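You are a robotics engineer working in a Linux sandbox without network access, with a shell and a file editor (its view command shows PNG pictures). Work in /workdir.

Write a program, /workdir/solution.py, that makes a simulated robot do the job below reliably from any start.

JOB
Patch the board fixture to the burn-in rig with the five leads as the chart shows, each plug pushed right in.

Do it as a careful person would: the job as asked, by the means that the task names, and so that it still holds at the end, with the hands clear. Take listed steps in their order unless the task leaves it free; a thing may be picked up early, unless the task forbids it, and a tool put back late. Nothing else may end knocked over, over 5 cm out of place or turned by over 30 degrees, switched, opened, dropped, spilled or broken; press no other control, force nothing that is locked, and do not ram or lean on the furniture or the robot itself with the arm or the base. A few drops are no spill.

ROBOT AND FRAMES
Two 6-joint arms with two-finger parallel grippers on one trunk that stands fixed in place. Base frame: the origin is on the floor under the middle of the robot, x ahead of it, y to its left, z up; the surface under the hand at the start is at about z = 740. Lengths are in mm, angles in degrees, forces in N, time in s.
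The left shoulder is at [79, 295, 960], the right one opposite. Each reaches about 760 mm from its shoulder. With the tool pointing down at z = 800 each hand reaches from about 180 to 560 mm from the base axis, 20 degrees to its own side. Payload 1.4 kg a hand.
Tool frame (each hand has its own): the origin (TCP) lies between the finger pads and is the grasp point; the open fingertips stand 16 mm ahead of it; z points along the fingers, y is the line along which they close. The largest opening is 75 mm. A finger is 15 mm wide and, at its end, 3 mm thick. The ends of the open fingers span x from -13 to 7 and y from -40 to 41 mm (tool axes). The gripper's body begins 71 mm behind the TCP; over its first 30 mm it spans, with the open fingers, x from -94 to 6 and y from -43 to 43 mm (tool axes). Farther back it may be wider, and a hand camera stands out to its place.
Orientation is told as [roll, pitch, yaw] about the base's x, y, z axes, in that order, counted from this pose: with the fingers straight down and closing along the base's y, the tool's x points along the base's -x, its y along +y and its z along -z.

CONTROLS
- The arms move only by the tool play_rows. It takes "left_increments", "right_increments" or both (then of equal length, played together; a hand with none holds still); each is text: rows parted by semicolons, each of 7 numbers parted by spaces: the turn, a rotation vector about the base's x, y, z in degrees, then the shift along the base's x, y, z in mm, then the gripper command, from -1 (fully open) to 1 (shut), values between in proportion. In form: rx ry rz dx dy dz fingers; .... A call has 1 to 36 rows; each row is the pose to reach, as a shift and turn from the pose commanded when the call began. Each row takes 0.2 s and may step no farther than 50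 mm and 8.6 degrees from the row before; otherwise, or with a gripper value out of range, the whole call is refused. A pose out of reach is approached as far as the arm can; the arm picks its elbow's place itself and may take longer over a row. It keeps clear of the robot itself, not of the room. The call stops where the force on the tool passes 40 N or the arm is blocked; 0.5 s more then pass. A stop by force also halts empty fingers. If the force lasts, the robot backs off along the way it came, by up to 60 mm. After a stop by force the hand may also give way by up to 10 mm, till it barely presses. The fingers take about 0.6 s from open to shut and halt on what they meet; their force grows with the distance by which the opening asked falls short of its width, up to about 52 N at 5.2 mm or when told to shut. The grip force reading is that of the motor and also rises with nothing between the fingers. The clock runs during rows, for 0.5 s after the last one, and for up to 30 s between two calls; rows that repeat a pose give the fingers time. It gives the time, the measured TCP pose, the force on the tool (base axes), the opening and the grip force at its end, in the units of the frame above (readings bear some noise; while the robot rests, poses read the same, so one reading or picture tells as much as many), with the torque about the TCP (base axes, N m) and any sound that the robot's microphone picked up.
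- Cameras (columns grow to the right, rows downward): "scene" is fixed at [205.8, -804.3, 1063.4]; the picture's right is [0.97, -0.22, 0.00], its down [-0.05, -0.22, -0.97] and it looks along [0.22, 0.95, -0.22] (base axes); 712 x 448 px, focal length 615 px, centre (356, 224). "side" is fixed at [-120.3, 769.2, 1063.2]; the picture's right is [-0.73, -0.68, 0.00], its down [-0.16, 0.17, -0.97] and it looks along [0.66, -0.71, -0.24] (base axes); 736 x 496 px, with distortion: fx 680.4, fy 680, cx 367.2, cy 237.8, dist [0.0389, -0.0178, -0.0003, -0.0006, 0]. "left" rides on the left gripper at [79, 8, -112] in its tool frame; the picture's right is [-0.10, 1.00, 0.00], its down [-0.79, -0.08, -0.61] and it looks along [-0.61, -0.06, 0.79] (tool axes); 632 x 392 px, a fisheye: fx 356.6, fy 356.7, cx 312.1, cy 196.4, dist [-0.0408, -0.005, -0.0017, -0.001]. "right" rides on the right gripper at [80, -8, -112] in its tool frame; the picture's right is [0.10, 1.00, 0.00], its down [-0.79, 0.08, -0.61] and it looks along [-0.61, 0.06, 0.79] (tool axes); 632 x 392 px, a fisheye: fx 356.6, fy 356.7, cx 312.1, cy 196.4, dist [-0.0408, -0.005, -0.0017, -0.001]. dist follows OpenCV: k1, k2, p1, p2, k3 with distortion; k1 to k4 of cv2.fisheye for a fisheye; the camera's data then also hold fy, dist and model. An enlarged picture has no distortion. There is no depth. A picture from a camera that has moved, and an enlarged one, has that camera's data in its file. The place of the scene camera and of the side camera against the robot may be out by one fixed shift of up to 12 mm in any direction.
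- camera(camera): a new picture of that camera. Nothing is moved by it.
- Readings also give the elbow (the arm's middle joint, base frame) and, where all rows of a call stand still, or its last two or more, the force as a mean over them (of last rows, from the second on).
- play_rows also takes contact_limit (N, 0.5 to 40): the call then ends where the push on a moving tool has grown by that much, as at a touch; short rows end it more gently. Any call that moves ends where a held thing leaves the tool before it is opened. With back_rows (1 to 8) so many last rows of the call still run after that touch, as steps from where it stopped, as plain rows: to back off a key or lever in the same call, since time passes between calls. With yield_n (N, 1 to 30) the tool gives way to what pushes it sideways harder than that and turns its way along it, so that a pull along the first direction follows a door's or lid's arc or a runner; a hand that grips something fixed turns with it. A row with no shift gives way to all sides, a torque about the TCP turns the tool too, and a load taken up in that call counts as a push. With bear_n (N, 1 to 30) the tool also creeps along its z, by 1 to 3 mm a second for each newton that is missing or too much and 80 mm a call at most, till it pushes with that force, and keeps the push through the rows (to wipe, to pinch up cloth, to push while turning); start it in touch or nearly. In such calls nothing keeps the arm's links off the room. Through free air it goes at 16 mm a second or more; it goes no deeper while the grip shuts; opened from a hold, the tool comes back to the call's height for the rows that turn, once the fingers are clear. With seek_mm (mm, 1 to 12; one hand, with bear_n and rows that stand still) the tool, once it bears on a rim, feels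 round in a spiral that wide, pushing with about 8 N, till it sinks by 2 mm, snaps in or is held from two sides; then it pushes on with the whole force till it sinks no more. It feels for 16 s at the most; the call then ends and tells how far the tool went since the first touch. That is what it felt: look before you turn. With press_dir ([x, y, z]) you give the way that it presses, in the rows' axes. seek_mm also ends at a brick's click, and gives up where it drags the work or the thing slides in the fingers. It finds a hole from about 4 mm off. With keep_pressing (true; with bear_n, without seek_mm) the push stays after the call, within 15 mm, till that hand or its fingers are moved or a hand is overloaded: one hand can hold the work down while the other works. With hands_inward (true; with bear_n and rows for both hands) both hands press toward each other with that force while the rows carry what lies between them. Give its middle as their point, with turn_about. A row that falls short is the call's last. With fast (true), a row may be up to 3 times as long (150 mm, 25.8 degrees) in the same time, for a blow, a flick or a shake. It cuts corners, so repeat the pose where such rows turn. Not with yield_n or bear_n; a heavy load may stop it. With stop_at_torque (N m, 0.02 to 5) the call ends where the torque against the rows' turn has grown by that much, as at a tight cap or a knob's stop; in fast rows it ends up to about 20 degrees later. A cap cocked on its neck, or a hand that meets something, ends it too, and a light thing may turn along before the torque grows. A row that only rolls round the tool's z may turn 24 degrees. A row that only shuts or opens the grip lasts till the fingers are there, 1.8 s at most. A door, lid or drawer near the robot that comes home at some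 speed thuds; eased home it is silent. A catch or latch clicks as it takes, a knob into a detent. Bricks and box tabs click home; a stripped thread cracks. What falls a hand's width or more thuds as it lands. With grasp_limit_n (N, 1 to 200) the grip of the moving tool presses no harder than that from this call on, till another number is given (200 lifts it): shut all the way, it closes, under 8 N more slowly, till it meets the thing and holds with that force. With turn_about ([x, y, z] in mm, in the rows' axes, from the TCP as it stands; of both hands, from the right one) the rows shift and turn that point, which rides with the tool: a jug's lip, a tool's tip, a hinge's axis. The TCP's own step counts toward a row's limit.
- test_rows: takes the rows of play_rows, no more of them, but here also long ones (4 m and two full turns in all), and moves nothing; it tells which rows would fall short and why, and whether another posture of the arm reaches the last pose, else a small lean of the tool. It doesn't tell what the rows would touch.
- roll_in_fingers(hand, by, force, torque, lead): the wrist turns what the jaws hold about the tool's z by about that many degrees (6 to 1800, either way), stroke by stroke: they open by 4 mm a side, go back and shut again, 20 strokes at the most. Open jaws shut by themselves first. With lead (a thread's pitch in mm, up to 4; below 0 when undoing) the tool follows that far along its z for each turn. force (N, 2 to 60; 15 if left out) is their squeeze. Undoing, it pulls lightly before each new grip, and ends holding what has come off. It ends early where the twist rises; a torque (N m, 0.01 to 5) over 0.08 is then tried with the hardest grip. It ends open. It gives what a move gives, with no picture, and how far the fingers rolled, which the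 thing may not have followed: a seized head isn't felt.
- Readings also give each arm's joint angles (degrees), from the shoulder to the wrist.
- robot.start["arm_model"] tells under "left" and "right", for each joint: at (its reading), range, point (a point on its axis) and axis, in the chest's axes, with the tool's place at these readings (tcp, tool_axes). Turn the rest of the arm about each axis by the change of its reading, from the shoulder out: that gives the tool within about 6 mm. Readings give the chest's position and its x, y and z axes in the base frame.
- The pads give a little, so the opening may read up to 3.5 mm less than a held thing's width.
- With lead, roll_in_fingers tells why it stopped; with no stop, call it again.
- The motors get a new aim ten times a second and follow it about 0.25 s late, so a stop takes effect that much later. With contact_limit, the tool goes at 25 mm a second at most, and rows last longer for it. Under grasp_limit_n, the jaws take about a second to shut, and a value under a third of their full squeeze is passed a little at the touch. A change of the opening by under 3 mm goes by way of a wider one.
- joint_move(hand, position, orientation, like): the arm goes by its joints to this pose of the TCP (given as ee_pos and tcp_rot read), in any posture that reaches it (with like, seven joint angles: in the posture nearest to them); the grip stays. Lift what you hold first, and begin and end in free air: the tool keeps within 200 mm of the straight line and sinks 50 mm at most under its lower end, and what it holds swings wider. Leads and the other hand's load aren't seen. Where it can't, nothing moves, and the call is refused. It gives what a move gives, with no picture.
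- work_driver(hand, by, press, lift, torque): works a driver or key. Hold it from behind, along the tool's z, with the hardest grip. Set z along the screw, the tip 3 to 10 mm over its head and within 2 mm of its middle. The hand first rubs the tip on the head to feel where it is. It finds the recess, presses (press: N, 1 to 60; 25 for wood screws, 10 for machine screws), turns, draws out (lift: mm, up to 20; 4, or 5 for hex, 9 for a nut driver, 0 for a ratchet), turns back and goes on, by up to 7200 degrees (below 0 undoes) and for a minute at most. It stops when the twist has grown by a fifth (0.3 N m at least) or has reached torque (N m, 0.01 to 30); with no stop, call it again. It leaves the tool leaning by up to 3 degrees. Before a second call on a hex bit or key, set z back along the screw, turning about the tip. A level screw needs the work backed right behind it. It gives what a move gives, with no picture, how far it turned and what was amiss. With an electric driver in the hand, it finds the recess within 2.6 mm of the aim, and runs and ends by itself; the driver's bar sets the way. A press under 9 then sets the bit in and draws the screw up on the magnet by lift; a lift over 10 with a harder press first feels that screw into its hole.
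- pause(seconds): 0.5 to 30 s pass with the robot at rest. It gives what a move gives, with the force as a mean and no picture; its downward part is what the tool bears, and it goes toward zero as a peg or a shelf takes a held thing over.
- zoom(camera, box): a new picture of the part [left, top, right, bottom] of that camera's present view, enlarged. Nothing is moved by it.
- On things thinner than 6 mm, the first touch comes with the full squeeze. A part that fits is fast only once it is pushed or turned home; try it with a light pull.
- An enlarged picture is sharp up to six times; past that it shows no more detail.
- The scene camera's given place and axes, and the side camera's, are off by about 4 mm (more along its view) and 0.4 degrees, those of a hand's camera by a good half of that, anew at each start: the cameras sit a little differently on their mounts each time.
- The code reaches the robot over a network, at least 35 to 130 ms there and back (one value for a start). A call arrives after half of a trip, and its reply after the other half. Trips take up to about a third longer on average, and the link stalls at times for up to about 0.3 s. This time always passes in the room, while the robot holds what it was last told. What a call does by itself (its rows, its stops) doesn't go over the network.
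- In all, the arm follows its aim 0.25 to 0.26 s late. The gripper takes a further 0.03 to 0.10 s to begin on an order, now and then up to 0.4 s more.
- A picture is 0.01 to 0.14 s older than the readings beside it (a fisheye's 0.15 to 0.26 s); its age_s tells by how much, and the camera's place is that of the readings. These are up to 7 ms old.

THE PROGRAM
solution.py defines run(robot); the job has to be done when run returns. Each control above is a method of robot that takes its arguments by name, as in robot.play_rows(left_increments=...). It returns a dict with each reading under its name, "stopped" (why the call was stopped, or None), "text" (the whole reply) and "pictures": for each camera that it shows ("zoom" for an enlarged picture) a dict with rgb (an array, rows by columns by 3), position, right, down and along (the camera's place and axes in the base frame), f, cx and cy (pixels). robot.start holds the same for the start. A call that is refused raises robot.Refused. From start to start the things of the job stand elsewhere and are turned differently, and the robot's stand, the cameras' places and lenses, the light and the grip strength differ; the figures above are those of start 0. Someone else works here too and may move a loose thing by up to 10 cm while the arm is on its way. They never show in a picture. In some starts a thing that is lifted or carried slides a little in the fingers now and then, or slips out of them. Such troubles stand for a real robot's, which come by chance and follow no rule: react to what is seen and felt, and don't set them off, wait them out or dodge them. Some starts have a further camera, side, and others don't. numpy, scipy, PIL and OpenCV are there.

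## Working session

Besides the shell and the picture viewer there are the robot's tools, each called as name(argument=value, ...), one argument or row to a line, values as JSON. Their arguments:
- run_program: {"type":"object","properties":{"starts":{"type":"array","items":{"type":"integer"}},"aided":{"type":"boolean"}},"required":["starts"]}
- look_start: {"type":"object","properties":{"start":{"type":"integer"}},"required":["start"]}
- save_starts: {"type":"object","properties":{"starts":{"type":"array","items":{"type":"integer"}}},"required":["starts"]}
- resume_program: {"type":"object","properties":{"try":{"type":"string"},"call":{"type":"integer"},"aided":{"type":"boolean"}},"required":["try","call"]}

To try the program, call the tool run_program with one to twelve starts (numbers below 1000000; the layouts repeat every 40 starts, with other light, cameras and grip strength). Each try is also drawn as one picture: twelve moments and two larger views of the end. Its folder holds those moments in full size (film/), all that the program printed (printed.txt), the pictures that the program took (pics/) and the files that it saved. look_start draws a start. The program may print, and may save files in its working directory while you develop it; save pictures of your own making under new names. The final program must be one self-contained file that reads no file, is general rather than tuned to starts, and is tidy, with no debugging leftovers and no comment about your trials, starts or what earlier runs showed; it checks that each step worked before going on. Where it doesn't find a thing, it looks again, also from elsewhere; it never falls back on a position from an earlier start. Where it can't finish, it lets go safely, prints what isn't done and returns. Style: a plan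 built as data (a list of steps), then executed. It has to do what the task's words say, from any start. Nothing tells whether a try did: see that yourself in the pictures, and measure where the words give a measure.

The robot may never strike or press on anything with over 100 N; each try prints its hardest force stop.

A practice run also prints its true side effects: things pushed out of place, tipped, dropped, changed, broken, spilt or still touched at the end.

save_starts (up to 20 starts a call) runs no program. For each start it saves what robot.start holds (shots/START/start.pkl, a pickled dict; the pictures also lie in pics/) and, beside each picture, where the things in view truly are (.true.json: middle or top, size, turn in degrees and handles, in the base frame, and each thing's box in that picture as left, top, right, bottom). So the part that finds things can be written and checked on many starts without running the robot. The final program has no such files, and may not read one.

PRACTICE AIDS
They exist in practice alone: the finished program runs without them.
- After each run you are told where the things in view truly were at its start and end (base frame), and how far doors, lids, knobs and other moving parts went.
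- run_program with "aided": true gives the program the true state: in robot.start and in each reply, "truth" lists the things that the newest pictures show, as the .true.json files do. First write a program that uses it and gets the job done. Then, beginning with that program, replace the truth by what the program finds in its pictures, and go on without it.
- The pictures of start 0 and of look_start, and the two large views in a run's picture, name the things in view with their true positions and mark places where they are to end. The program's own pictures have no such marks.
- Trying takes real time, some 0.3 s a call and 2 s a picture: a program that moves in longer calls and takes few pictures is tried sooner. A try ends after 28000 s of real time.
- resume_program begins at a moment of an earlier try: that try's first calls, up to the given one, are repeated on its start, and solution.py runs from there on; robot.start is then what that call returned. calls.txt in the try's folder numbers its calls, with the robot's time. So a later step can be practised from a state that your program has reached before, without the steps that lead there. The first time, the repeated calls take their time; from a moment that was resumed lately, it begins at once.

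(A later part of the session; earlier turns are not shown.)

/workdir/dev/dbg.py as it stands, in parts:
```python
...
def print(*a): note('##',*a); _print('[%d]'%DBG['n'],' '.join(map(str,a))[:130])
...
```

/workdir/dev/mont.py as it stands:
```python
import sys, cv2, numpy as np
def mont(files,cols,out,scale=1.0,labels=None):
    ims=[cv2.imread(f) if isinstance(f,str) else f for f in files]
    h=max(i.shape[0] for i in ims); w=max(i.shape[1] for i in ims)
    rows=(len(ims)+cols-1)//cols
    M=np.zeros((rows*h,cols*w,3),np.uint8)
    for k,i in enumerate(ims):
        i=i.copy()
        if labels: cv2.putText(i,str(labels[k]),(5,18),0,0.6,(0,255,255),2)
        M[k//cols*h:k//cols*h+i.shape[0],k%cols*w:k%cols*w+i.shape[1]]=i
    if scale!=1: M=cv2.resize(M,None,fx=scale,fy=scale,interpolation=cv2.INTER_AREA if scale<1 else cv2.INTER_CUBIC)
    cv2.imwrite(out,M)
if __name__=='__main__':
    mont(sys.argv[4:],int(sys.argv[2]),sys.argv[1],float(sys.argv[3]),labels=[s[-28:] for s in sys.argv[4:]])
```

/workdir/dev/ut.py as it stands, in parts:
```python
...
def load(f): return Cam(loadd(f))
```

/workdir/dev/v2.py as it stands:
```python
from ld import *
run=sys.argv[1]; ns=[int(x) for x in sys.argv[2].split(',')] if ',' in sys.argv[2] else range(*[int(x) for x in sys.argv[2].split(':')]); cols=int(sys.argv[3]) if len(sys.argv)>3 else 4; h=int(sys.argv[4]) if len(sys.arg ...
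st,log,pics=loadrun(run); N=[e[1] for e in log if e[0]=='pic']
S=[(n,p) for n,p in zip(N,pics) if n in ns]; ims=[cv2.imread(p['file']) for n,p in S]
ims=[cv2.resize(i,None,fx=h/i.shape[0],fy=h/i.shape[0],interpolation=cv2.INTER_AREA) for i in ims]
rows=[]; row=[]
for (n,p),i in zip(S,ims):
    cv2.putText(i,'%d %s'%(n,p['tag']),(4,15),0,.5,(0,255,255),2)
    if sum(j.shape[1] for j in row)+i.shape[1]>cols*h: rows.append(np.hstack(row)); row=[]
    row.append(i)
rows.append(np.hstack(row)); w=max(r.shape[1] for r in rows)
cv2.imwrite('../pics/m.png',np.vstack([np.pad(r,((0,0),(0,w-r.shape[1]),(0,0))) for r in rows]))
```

run_program(
  starts=[0],
  aided=true,
)

```text
start 0: the program ran to its end; ended at 13 s after 111 calls; force stops 0; side effects: none; picture: runs/038_start0/film.png
truly, at the start (base frame, mm): red lead middle [262.0, -232.0, 743.0]; red plug middle [327.0, -152.0, 746.0], turned -66.0 degrees; red plug middle [288.0, -132.0, 746.0], turned -58.0 degrees; black lead middle [560.0, 399.0, 743.0]; black plug middle [537.0, 298.0, 746.0], turned -119.0 degrees; black plug middle [497.0, 317.0, 746.0], turned -109.0 degrees; yellow lead middle [214.0, 323.0, 743.0]; yellow plug middle [278.0, 242.0, 746.0], turned -52.0 degrees; yellow plug middle [238.0, 222.0, 746.0], turned -113.0 degrees; blue lead middle [415.0, 331.0, 743.0]; blue plug middle [410.0, 228.0, 746.0], turned -99.0 degrees; blue plug middle [367.0, 239.0, 746.0], turned -132.0 degrees; white lead middle [466.0, -233.0, 743.0]; white plug middle [530.0, -151.0, 746.0], turned -85.0 degrees; white plug middle [491.0, -132.0, 746.0], turned -81.0 degrees
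truly, at the end (base frame, mm): red lead middle [262.0, -232.0, 743.0]; red plug middle [327.0, -152.0, 746.0], turned -66.0 degrees; red plug middle [288.0, -132.0, 746.0], turned -58.0 degrees; black lead middle [560.0, 399.0, 743.0]; black plug middle [537.0, 298.0, 746.0], turned -119.0 degrees; black plug middle [497.0, 317.0, 746.0], turned -109.0 degrees; yellow lead middle [214.0, 323.0, 743.0]; yellow plug middle [278.0, 242.0, 746.0], turned -52.0 degrees; yellow plug middle [238.0, 222.0, 746.0], turned -113.0 degrees; blue lead middle [415.0, 331.0, 743.0]; blue plug middle [410.0, 228.0, 746.0], turned -99.0 degrees; blue plug middle [367.0, 239.0, 746.0], turned -132.0 degrees; white lead middle [466.0, -233.0, 743.0]; white plug middle [530.0, -151.0, 746.0], turned -85.0 degrees; white plug middle [491.0, -132.0, 746.0], turned -81.0 degrees; patch chart middle [714.0, 32.0, 873.0], turned -77.0 degrees
w': -66.0, 'tilt': 90, 'foot_top_z': [740.0, 752.0]}, {'name': 'red plug', 'centre': [288.0, -132.0, 746.0], 'size': [12.0, 12.0, 52.0], 'yaw': -58.0, 'tilt': 90, 'foot_top_z': [740.0, 752.0]}, {'name': 'black lead', 'centre': [560.0, 399.0, 743.0], 'corners': [[547.0, 320.0, 746.0], [601.0, 452.0, 742.0], [571.0, 459.0, 742.0], [507.0, 339.0, 746.0]], 'top_z': 746.0}, {'name': 'black plug', 'centre': [537.0, 298.0, 746.0], 'size': [12.0, 12.0, 52.0], 'yaw': -119.0, 'tilt': 90, 'foot_top_z': [740.0, 752.0]}, {'name': 'black plug', 'centre': [497.0, 317.0, 746.0], 'size': [12.0, 12.0, 52.0], 'yaw': -109.0, 'tilt': 90, 'foot_top_z': [740.0, 752.0]}, {'name': 'yellow lead', 'centre': [214.0, 323.0, 743.0], 'corners': [[228.0, 244.0, 746.0], [268.0, 263.0, 746.0], [207.0, 383.0, 742.0], [172.0, 366.0, 742.0]], 'top_z': 746.0}, {'name': 'yellow plug', 'centre':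 [278.0, 242.0, 746.0], 'size': [12.0, 12.0, 52.0], 'yaw': -52.0, 'tilt': 90, 'foot_top_z': [740.0, 752.0]}, {'name': 'yellow plug', 'centre': [238.0, 222.0, 746.0], 'size': [12.0, 12.0, 52.0], 'yaw': -113.0, 'tilt': 90, 'foot_top_z': [740.0, 752.0]}, {'name': 'blue lead', 'centre': [415.0, 331.0, 743.0], 'corners': [[416.0, 251.0, 746.0], [446.0, 383.0, 742.0], [415.0, 394.0, 742.0], [374.0, 262.0, 746.0]], 'top_z': 746.0}, {'name': 'blue plug', 'centre': [410.0, 228.0, 746.0], 'size': [12.0, 12.0, 52.0], 'yaw': -99.0, 'tilt': 90, 'foot_top_z': [740.0, 752.0]}, {'name': 'blue plug', 'centre': [367.0, 239.0, 746.0], 'size': [12.0, 12.0, 52.0], 'yaw': -132.0, 'tilt': 90, 'foot_top_z': [740.0, 752.0]}, {'name': 'white lead', 'centre': [466.0, -233.0, 743.0], 'corners': [[454.0, -292.0, 742.0], [520.0, -173.0, 746.0], [480.0, -154.0, 746.0], [422.0, -280.0, 742.0]], 'top_z': 746.0}, {'name': 'white plug', 'centre': [530.0, -151.0, 746.0], 'size': [12.0, 12.0, 52.0], 'yaw': -85.0, 'tilt': 90, 'foot_top_z': [740.0, 752.0]}, {'name': 'white plug', 'centre': [491.0, -132.0, 746.0], 'size': [12.0, 12.0, 52.0], 'yaw': -81.0, 'tilt': 90, 'foot_top_z': [740.0, 752.0]}, {'name': 'patch chart', 'centre': [714.0, 32.0, 873.0], 'size': [420.0, 193.0, 265.0], 'yaw': -77.0, 'tilt': 0, 'foot_top_z': [740.0, 1005.0]}]}
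950 250 .....
950 300 .....
950 350 A....
990 250 .....
990 300 .....
990 350 AAAA.
1030 250 .....
1030 300 AAA..
1030 350 AAAA.
1070 250 AAA..
1070 300 AAA..
1070 350 AAAA.
yaw -20 55 ......
yaw -20 70 BBB...
yaw 0 55 ......
yaw 0 70 BBB...
yaw 20 55 ......
yaw 20 70 BBB...
yaw 40 55 AAAAAA
yaw 40 70 JJJJJJ
```

```bash
cd /workdir; awk '$1>=700 && $1<=735' runs/037_start3/notes.txt | cut -c1-170; cd dev; python - <<'E'
from ld import *
st,log=pickle.load(open('../runs/037_start3/log.pkl','rb'))
for n,e in enumerate(log,194):
    if (706<=n<=713 or 728<=n<=733) and e[0]=='move':
        r=e[2]; print(n,*[np.round(r[h+k]) for h in('left',) for k in('_ee_pos','_tcp_rot','_ft_force')],r['left_width'],np.array(r['left_joint angles'])[[0,1,3,4,5,6]]-e[1]['left'])
E
grep -h ' held ' ../runs/036*/notes.txt | cut -c1-120 | awk '{print}' | head -70; python v2.py 037_start3 708,710,729,731,734 5 260
```

```text
 700  lying 14 [680.1 293.1 746.9] -73 dip-0 q1.41 sh0.66 sc0.75 T:bla [ -7.1 -11.1  -0.9] t90
 701  lying 14 [724.2 308.9 745. ] -73 dip-0 q1.44 sh0.71 sc0.73 T:bla [ -9.2 -12.9   1. ] t90
 701  grasp left [680.1 293.1 746.9] (75, 16)
 704  lying 14 [677.8 294.1 738.8] -72 dip-0 q1.58 sh0.77 sc0.81 T:bla [ -4.8 -12.1   7.2] t90
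 705  lying 14 [719.3 308.2 741.2] -72 dip-0 q1.52 sh0.75 sc0.77 T:bla [ -4.3 -12.2   4.8] t90
 705  grasp left [677.8 294.1 738.8] (55.0, 16)
 708  lying 22 [677.5 294.  738.5] -71 dip0 q1.44 sh0.75 sc0.69 T:bla [ -4.5 -12.    7.5] t90
 710  lying 7 [676.5 293.6 742. ] -72 dip-0 q1.62 sh0.85 sc0.77 T:bla [ -3.5 -11.6   4. ] t90
 713 ## Pick up the black lead: the fingers missed the plug
 713 RECOVER
 718 FETCH black
 721  lying 14 [722.7 304.1 745.2] -73 dip-0 q1.50 sh0.76 sc0.74 T:bla [-7.7 -8.1  0.8] t90
 722  lying 14 [670.7 287.  746.3] -76 dip-0 q1.42 sh0.66 sc0.76 T:bla [-5.7 -7.  -0.3] t90
 722  grasp left [670.7 287.  746.3] (55.0, 16)
 725  lying 14 [723.2 306.1 734.8] -73 dip0 q1.55 sh0.78 sc0.76 T:bla [ -8.2 -10.1  11.2] t90
 726  lying 14 [671.2 289.2 734.2] -75 dip0 q1.44 sh0.68 sc0.75 T:bla [-6.2 -9.2 11.8] t90
 726  grasp left [671.2 289.2 734.2] (55.0, 16)
 729  lying 22 [669.1 291.7 738. ] -74 dip0 q1.43 sh0.71 sc0.72 T:bla [ -4.1 -11.7   8. ] t90
 731  lying 7 [667.9 291.7 741.5] -74 dip-0 q1.47 sh0.71 sc0.76 T:bla [ -2.9 -11.7   4.5] t90
 734  held left 10.9 [-3.9  0.3 18. ] a55 s1 r0 from [-5.   5.6 19.7] a55 s0 r-17 sh0.65 sc0.71
706 [632. 337. 821.] [-19.  31.  93.] [-6. -3.  1.] 30.0 [ 0.06  1.53 -4.42  4.58  1.06 -0.58]
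707 [648. 326. 791.] [-21.  32.  92.] [-2. -1.  0.] 30.0 [-0.08  2.24 -5.26  3.55  0.21 -1.07]
709 [668. 286. 769.] [-21.  32.  92.] [ 2.  1. -0.] 30.0 [-0.16  3.16 -6.89  4.27 -0.36 -1.11]
711 [678. 287. 770.] [-23.  33.  91.] [-3. -1.  2.] 30.0 [ -0.4    3.98 -11.05   6.16  -1.5   -1.1 ]
712 [678. 288. 769.] [-23.  32.  92.] [-3. -0.  0.] 0.0 [ -0.4    3.98 -11.05   6.26  -1.2   -1.1 ]
713 [681. 288. 770.] [-24.  33.  91.] [1. 1. 3.] 30.0 [-0.5   3.28 -9.05  3.76 -1.9  -0.9 ]
728 [644. 315. 794.] [-22.  32.  90.] [-2. -0.  0.] 30.0 [ 0.13 -1.16  1.25 -1.13 -0.19  0.16]
730 [657. 280. 772.] [-22.  32.  90.] [-1. -0.  0.] 30.0 [ 0.16 -1.46  1.89 -1.59 -0.34  0.08]
732 [663. 282. 759.] [-21.  32.  90.] [-1. -0.  2.] 30.0 [ 0.14 -1.44  1.1  -1.03 -0.34  0.29]
733 [663. 282. 759.] [-21.  32.  90.] [-2. -1.  0.] 10.9 [ 0.14 -1.44  1.1  -1.03 -0.54  0.29]
  59  held right 10.9 [ 1.3  0.2 13.8] a-89 s0 r-0 from [ 0.6  0.3 14.2] a-90 s0 r0 sh0.65 sc0.52
  77  held left 10.9 [ 0.8  0.  16.7] a55 s0 r-0 from [ 0.1  2.2 17.6] a55 s0 r-0 sh0.89 sc0.76
  98  held right 10.9 [-3.5  0.2 20.5] a55 s1 r-0 from [-3.5  0.4 19.8] a55 s0 r-0 sh0.76 sc0.72
 148  held left 11.3 [-2.3 -0.3 17.2] a55 s-2 r2 from [-3.   2.5 17.1] a55 s0 r7 sh0.76 sc0.78
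 166  held right 15.6 [ 3.  -0.  14.1] a55 s-0 r-34 from [ 2.9 -0.1 14.1] a55 s-0 r-0 sh0.93 sc0.73
 222  held left 10.9 [-0.9 -0.5 16.9] a55 s-2 r-0 from [-1.5  1.5 17.1] a55 s-0 r-0 sh0.65 sc0.73
 240  held right 10.9 [-2.5  0.  15.3] a55 s-0 r0 from [-2.7 -0.1 15.7] a55 s-0 r0 sh0.93 sc0.75
 293  held left 10.9 [-0.  -0.8 15.7] a91 s-2 r1 from [ 1.5  1.8 14.8] a90 s0 r-0 sh0.47 sc0.51
 311  held right 10.9 [-0.1  0.  15.3] a55 s-0 r-0 from [-0.3  0.7 15.7] a55 s0 r-0 sh0.82 sc0.71
 330  held left 15.2 [-1.2 -0.1 15. ] a55 s-0 r-28 from [-1.2 -0.7 15. ] a55 s0 r-0 sh0.95 sc0.82
 383  held left 10.9 [-0.6 -0.1 16.3] a91 s0 r2 from [ 0.4 -2.6 15.4] a91 s0 r1 sh0.64 sc0.58
 459 ## Put down what is still held of the red lead: the left hand cannot reach [ 242. -245. 1098.]
 461 ## Put down what is still held of the red lead: the left hand cannot reach [ 242. -245. 1098.]
 480  held left 10.9 [-2.6 -0.  19.6] a55 s1 r-0 from [-1.3 -2.3 19. ] a55 s0 r1 sh0.67 sc0.69
 497  held right 14.4 [ 0.6 -0.  14.1] a55 s-0 r21 from [ 0.5  0.2 14.3] a55 s-0 r0 sh0.87 sc0.67
  57  held right 10.9 [-3.6  0.5 22.3] a56 s0 r-0 from [-4.  -2.4 20.4] a55 s0 r1 sh0.55 sc0.74
  75  held left 11.1 [-0.4  0.1 16.8] a55 s1 r-0 from [ 0.8 -2.  14.9] a55 s0 r0 sh0.80 sc0.65
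 148  held left 10.9 [-0.4  0.6 19.7] a56 s1 r-0 from [-0.8  0.8 17.8] a55 s0 r-0 sh0.62 sc0.74
 166  held right 15.3 [ 2.5  0.2 15.8] a55 s0 r29 from [ 2.5  0.2 15.9] a55 s0 r0 sh0.91 sc0.75
 218  held left 10.9 [ 1.8  0.6 12. ] a-90 s1 r2 from [ 0.9 -0.6 12.1] a-90 s0 r-0 sh0.60 sc0.51
 235  held right 15.5 [-1.4  0.2 15. ] a55 s0 r-32 from [-1.4 -0.5 15. ] a55 s0 r-0 sh0.87 sc0.72
 276  held left 10.9 [-9.   0.2 21.2] a55 s1 r0 from [-9.  -0.2 20.3] a55 s-0 r0 sh0.75 sc0.70
 346  held left 10.9 [-1.7  0.1 19.5] a75 s-1 r-0 from [-2.4  4.  20.4] a75 s-0 r-9 sh0.65 sc0.60
 364  held right 11.1 [ 0.2  0.1 13.9] a55 s-0 r1 from [-0.1 -0.3 14. ] a55 s0 r0 sh0.91 sc0.71
 383  held left 15.8 [ 3.1 -0.  13.7] a55 s0 r38 from [ 3.1 -1.  13.8] a55 s0 r0 sh1.00 sc0.83
 435  held right 11.1 [ 1.9  0.3 13.7] a-90 s0 r2 from [ 2.2  1.5 13.5] a-89 s0 r0 sh0.67 sc0.52
 452  held left 10.9 [ 0.9 -0.  16.2] a55 s-0 r0 from [ 1.4  1.3 15.7] a55 s0 r0 sh0.87 sc0.74
 473  held right 10.9 [-3.7  0.6 18.6] a55 s1 r-0 from [-5.5  0.8 17.3] a55 s0 r-0 sh0.75 sc0.60
  56  held right 11.0 [ 2.3  0.2 12.3] a-70 s-0 r2 from [ 1.2  0.8 15.3] a-70 s-0 r8 sh0.62 sc0.36
  73  held left 11.2 [-2.4  0.  16.1] a55 s-0 r-2 from [-2.3  1.4 15.8] a55 s0 r-0 sh0.91 sc0.72
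  94  held right 10.9 [-2.7  0.2 16.3] a55 s0 r-1 from [-3.7 -1.  17.2] a55 s1 r0 sh0.76 sc0.66
 146  held left 11.0 [ 0.4  0.3 18.8] a54 s1 r0 from [ 0.4 -0.7 16.8] a54 s0 r-0 sh0.67 sc0.76
 164  held right 11.2 [ 1.2  0.1 14.5] a56 s-0 r-1 from [ 0.5  0.7 15.8] a55 s0 r0 sh0.91 sc0.74
 214  held left 11.0 [-2.4  0.1 17.2] a55 s-0 r0 from [-2.9  2.4 17.3] a55 s0 r-1 sh0.76 sc0.74
 232  held right 11.0 [-1.6 -0.1 19. ] a55 s-1 r1 from [ 0.9  0.5 14.9] a55 s0 r0 sh0.95 sc0.75
 284  held left 10.9 [ 1.2 -0.5 15.3] a91 s-0 r0 from [ 0.9  3.  15.6] a90 s0 r-1 sh0.47 sc0.55
 302  held right 11.1 [ 1.4  0.2 14.6] a55 s0 r1 from [ 1.3  0.6 14.9] a55 s0 r0 sh0.91 sc0.79
 321  held left 15.4 [-2.1  0.1 14.3] a55 s-0 r-31 from [-2.2  1.7 14.4] a55 s0 r0 sh0.91 sc0.81
 372  held right 10.9 [ 0.3  0.5 17. ] a56 s1 r1 from [-0.6 -0.8 15.1] a55 s-0 r0 sh0.73 sc0.78
 390  held left 11.0 [ 2.   0.1 12.2] a55 s-0 r0 from [ 0.2  1.4 14.4] a55 s-0 r-0 sh0.78 sc0.76
  63  held left 11.0 [ 0.7 -2.6 14.7] a90 s0 r8 from [ 0.7 -2.6 14.7] a90 s0 r8 sh0.40 sc0.57
  80  held right 11.0 [ 0.7  0.  15.3] a55 s-0 r0 from [ 0.3  1.7 15.9] a55 s0 r-0 sh0.87 sc0.69
  99  held left 15.7 [-1.2 -0.  14.3] a55 s0 r-36 from [-1.2 -1.8 14.4] a55 s-0 r0 sh0.96 sc0.80
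 186  held left 11.2 [-3.9 -0.2 23.3] a55 s-2 r-2 from [-3.2  2.4 19.9] a55 s0 r-16 sh0.42 sc0.76
 204  held right 14.6 [ 1.   0.1 14.7] a55 s-0 r-23 from [-0.   1.3 16. ] a55 s0 r0 sh0.78 sc0.69
 260  held left 11.2 [ 1.3 -0.2 21.6] a57 s-1 r-2 from [-0.7  2.8 21.3] a56 s-0 r-9 sh0.62 sc0.73
 278  held right 11.0 [-1.3  0.1 14.4] a54 s-0 r0 from [-0.9 -0.1 13.7] a55 s0 r0 sh0.80 sc0.75
 328  held left 11.2 [-6.8  1.1 21.2] a55 s2 r1 from [-5.3  4.2 19.7] a55 s-0 r-17 sh0.60 sc0.68
 346  held right 11.0 [-0.5  0.1 15.2] a54 s-1 r-0 from [-0.3 -0.1 14.8] a55 s-0 r0 sh0.84 sc0.71
 399  held left 11.0 [-1.   0.3 16.3] a90 s-0 r2 from [ 0.9 -2.2 14.8] a91 s0 r1 sh0.53 sc0.57
 416  held right 11.0 [ 1.   0.1 16.5] a54 s-0 r0 from [ 1.6  0.7 15.5] a55 s0 r0 sh0.85 sc0.69
 435  held left 15.7 [ 0.7 -0.1 14.6] a55 s0 r-36 from [ 0.6 -1.2 14.7] a55 s0 r0 sh0.98 sc0.82
  81  held right 11.2 [ 1.9  0.1 14.4] a90 s-0 r0 from [ 0.4 -2.  15.7] a90 s0 r8 sh0.64 sc0.61
  98  held left 11.2 [-1.1  0.1 15.4] a55 s-0 r-1 from [-1.  -0.4 15.2] a55 s-0 r-0 sh0.87 sc0.74
 117  held right 15.7 [ 0.4  0.1 15.7] a55 s-0 r36 from [ 0.4 -0.3 15.7] a55 s-0 r0 sh0.91 sc0.77
 175  held left 10.9 [ 0.4 -0.3 16.9] a55 s-1 r0 from [ 0.2  0.5 16. ] a55 s0 r-0 sh0.55 sc0.74
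 193  held right 10.9 [-2.   0.2 19.3] a55 s0 r-0 from [ 0.2  0.4 16. ] a55 s-0 r-0 sh0.76 sc0.72
 264  held left 11.2 [ 5.7  0.1 14.9] a56 s-0 r-2 from [ 5.2 -1.1 15.5] a56 s-0 r0 sh0.84 sc0.79
 349  held left 10.6 [-4.6  0.1 20. ] a-90 s0 r-2 from [-3.1  0.6 20.1] a-89 s-0 r0 sh0.67 sc0.46
 366  held right 11.2 [ 0.8  0.  13.4] a55 s-0 r-1 from [ 0.5  1.1 14.7] a56 s-0 r-0 sh0.93 sc0.73
 386  held left 11.2 [-2.6  0.2 17.7] a55 s-1 r-1 from [-2.8  0.7 17.3] a55 s-1 r-0 sh0.71 sc0.76
 456  held left 10.9 [ 4.4 -0.2 24.1] a57 s-0 r0 from [ 3. -1. 23.] a56 s-1 r0 sh0.96 sc0.82
 517  held left 10.9 [-4.7 -0.1 23.9] a55 s-1 r0 from [-6.4  1.2 22.6] a54 s1 r-16 sh0.53 sc0.74
 535  held right 11.2 [-0.8  0.  14.3] a55 s-0 r2 from [-0.5  0.9 14.4] a55 s-0 r0 sh0.93 sc0.75
 585  held right 10.9 [-3.6  0.4 16.6] a55 s0 r0 from [-4.1 -1.7 17.2] a55 s-0 r0 sh0.75 sc0.74
 603  held left 14.8 [-2.1  0.1 15.1] a55 s-0 r24 from [-2.1  0.7 14.9] a55 s-0 r-0 sh0.91 sc0.76
  60  held right 11.1 [-0.4  0.5 14.7] a55 s2 r1 from [-0.9 -0.8 15.6] a55 s-0 r0 sh0.67 sc0.74
  78  held left 11.2 [-1.5 -0.2 15.6] a54 s-0 r-0 from [ 0.1  0.9 13.7] a55 s-0 r-0 sh0.96 sc0.70
 131  held left 10.6 [ 6.5 -2.8 20.6] a-69 s0 r-1 from [ 6.5 -2.8 20.6] a-69 s0 r-1 sh0.20 sc0.37
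 148  held right 10.9 [-2.4  0.1 14.5] a55 s-1 r-0 from [-0.8 -0.7 12.7] a55 s0 r0 sh0.84 sc0.71
```

View /workdir/pics/m.png

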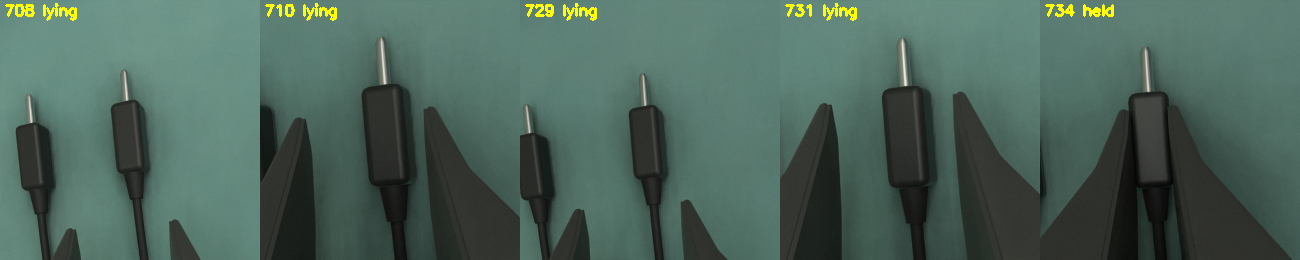

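```bash
cd /workdir; sed -n '/^class Bench/,$p' src/d_site.py | head -90; cat dev/ed.py
```

```text
class Bench:
    """Where the panels stand and how the arms err, fitted to views of the panels."""

    def __init__(self, body):
        self.body, self.sightings, self.gaps = body, [], []
        self.fixture, self.rig = self.panels = Panel(5, 40.0), Panel(7, 36.0)
        self.chart = None   # the middle of its foot, x away from the robot

    def count(self, arm):
        return sum(sighting[0] is arm for sighting in self.sightings)

    def height(self, points, margin=0.0):
        """The height of the mat, or of the box that stands within a margin of these points."""
        u, v, _ = np.moveaxis(self.fixture.pose.into(points), -1, 0)
        tops = np.full(np.shape(u), TABLE)
        for near, far, half, top in ((-130, 20, 110, FIXTURE_TOP), (55, 145, 133, FIXTURE_TOP + PANEL_STEP)):
            tops[(u > near - margin) & (u < far + margin) & (np.abs(v) < half + margin)] = top
        return tops

    def in_chart(self, points, margin=0.0):
        """Whether points lie behind the chart's face or within a margin of it."""
        u, v, z = np.moveaxis(self.chart.into(points), -1, 0)
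        return (np.abs(v) < CHART_WIDTH / 2 + margin) & (u + margin > z * np.tan(np.radians(CHART_LEAN)))

    def note(self, arm, view, middle, cov):
        """Takes up a view whose pose has been tracked on the panels."""
        cov = cov + np.diag([1.0, 1.0, 1.0, 0.2, 0.2, 0.2]) ** 2
        self.sightings.append((arm, arm.joints, arm.weight_torques(arm.joints),
                               self.fixture.pose.inverse() @ view.pose, middle,
                               np.linalg.cholesky(np.linalg.inv(cov)).T))

    def place(self, origin, yaw):
        weights = np.array([weight for _, weight in self.gaps])
        gap = np.average([gap for gap, _ in self.gaps], axis=0, weights=weights)
        self.fixture.pose = Pose(origin, rot([0, 0, yaw]))
        self.rig.pose = self.fixture.pose @ Pose(gap[:3], rot([0, 0, gap[3]]))

    def refit(self):
        arms, rad = self.body.arms, np.pi / 180
        x = np.r_[self.fixture.pose.p, heading(self.fixture.pose.R[:, 0]), arms[0].errors, arms[1].errors]
        prior = np.r_[x[:2], FIXTURE_TOP, x[3], Arm.ERROR_PRIOR, Arm.ERROR_PRIOR]
        spread = np.r_[100, 100, 1.0, 30, Arm.ERROR_SPREAD, Arm.ERROR_SPREAD]
        for turn in range(4):
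            rows, misses = [np.diag(1 / spread)], [(x - prior) / spread]
            for arm, joints, torques, seen, middle, whiten in self.sightings:
                tool, points, axes = arm.chain(joints + arm.errors[:6] + torques @ arm.errors[6:])
                camera, truly = tool @ arm.mount, self.fixture.pose @ seen
                spot, first = camera.out(middle), 4 + 8 * arms.index(arm)
                by_joint = np.c_[rad * np.cross(axes, spot - points), axes].T
                to_camera, jac = np.kron(np.eye(2), camera.R.T), np.zeros((6, len(x)))
                jac[:3, :3], jac[:, 3] = -np.eye(3), -np.r_[rad * np.cross(UP, spot - x[:3]), UP]
                jac[:, first:first + 8] = np.c_[by_joint, by_joint @ torques]
                miss = whiten @ to_camera @ np.r_[spot - truly.out(middle), unrot(camera.R @ truly.R.T)]
                trust = (1 + (miss @ miss / 16 if turn else 0)) ** -0.5
                rows.append(trust * whiten @ to_camera @ jac)
                misses.append(trust * miss)
            x -= np.linalg.lstsq(np.vstack(rows), np.concatenate(misses), rcond=None)[0]
            arms[0].errors, arms[1].errors = x[4:12].copy(), x[12:].copy()
            self.place(x[:3], x[3])

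    def corners(self, margin):
        """Points round both socket rows."""
        return np.vstack([panel.pose.out(panel.sockets[[0, -1]] + [u, v, 0]) for panel in self.panels
                          for u in (-25 - margin, 10 + margin) for v in (-18 - margin, 18 + margin)])

    def discover(self, view):
        """Finds the panels in a view that shows all their sockets."""
        rows = find_rows(view, FIXTURE_TOP + PANEL_STEP / 2)
        for pair in itertools.product(*([r for r in rows if len(r) == p.count] for p in self.panels)):
            ends = [view.on_height(row, FIXTURE_TOP + PANEL_STEP / 2) for row in pair]
            poses = [Pose(e.mean(0), rot([0, 0, heading(e[-1] - e[0]) - 90])) for e in ends]
            fixture, gap, weight, share = place_panels(view, self.panels, poses, pair)
            if share > 0.7 and 50 < gap[0] < 250:
                self.gaps.append((gap, weight))
                self.place(fixture.p, heading(fixture.R[:, 0]))
                return

    def sight(self, arm, view):
        """Learns from a view of the panels; true if they were found in it."""
        if self.fixture.pose is None:
            self.discover(view)
        if self.fixture.pose is None:
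            return False
        expected, sockets = view.pose, self.fixture.pose.out(self.fixture.sockets)
        starts = [expected]
        for row in find_rows(view, FIXTURE_TOP):
            if len(row) == self.fixture.count:
                def misses(x):
                    pixels = view.pixels(swung(expected, x, sockets[2]).into(sockets))
                    return np.r_[(pixels - row).ravel(), x / [15, 15, 15, 2, 2, 2]]
def sub(f,a,b):
    import glob
    f,=glob.glob('/workdir/src/%s_*.py'%f) if len(f)==1 else ['/workdir/'+f]
    s=open(f).read(); assert s.count(a)==1,(f,s.count(a),a); open(f,'w').write(s.replace(a,b))
def between(f,a,b,new):
    import glob
    f,=glob.glob('/workdir/src/%s_*.py'%f) if len(f)==1 else ['/workdir/'+f]
    s=open(f).read(); assert s.count(a)==1,(f,s.count(a),a); i=s.index(a); j=s.index(b,i+1) if b else len(s); open(f,'w').write(s[:i]+new+s[j:])
```

```bash
cd /workdir; ls; wc -l src/*.py dev/dbg.py; cat dev/mk.sh; cat dev/res.sh; cat dev/ed.py
```

```text
dev
pics
runs
shots
solution.py
src
start0
  153 src/a_geom.py
  271 src/b_arm.py
  200 src/c_board.py
  147 src/d_site.py
  123 src/e_plug.py
   67 src/f_chart.py
   57 src/g_search.py
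  134 src/h_insert.py
  486 src/i_job.py
   29 src/j_run.py
   96 dev/dbg.py
 1763 total
#!/bin/bash
cd /workdir; cat src/[a-y]_*.py dev/dbg.py "$@" > solution.py; python -c "import solution"
#!/bin/bash
# res.sh RUN CALL [extra files]
cd /workdir; r=$1; n=$2; shift 2
python -c "
import pickle;ck=pickle.load(open('runs/$r/ck.pkl','rb'));assert $n in ck,sorted(ck);print('RESUME=',($n,ck[$n]))" > dev/_res.py && dev/mk.sh dev/_res.py "$@"
def sub(f,a,b):
    import glob
    f,=glob.glob('/workdir/src/%s_*.py'%f) if len(f)==1 else ['/workdir/'+f]
    s=open(f).read(); assert s.count(a)==1,(f,s.count(a),a); open(f,'w').write(s.replace(a,b))
def between(f,a,b,new):
    import glob
    f,=glob.glob('/workdir/src/%s_*.py'%f) if len(f)==1 else ['/workdir/'+f]
    s=open(f).read(); assert s.count(a)==1,(f,s.count(a),a); i=s.index(a); j=s.index(b,i+1) if b else len(s); open(f,'w').write(s[:i]+new+s[j:])
```

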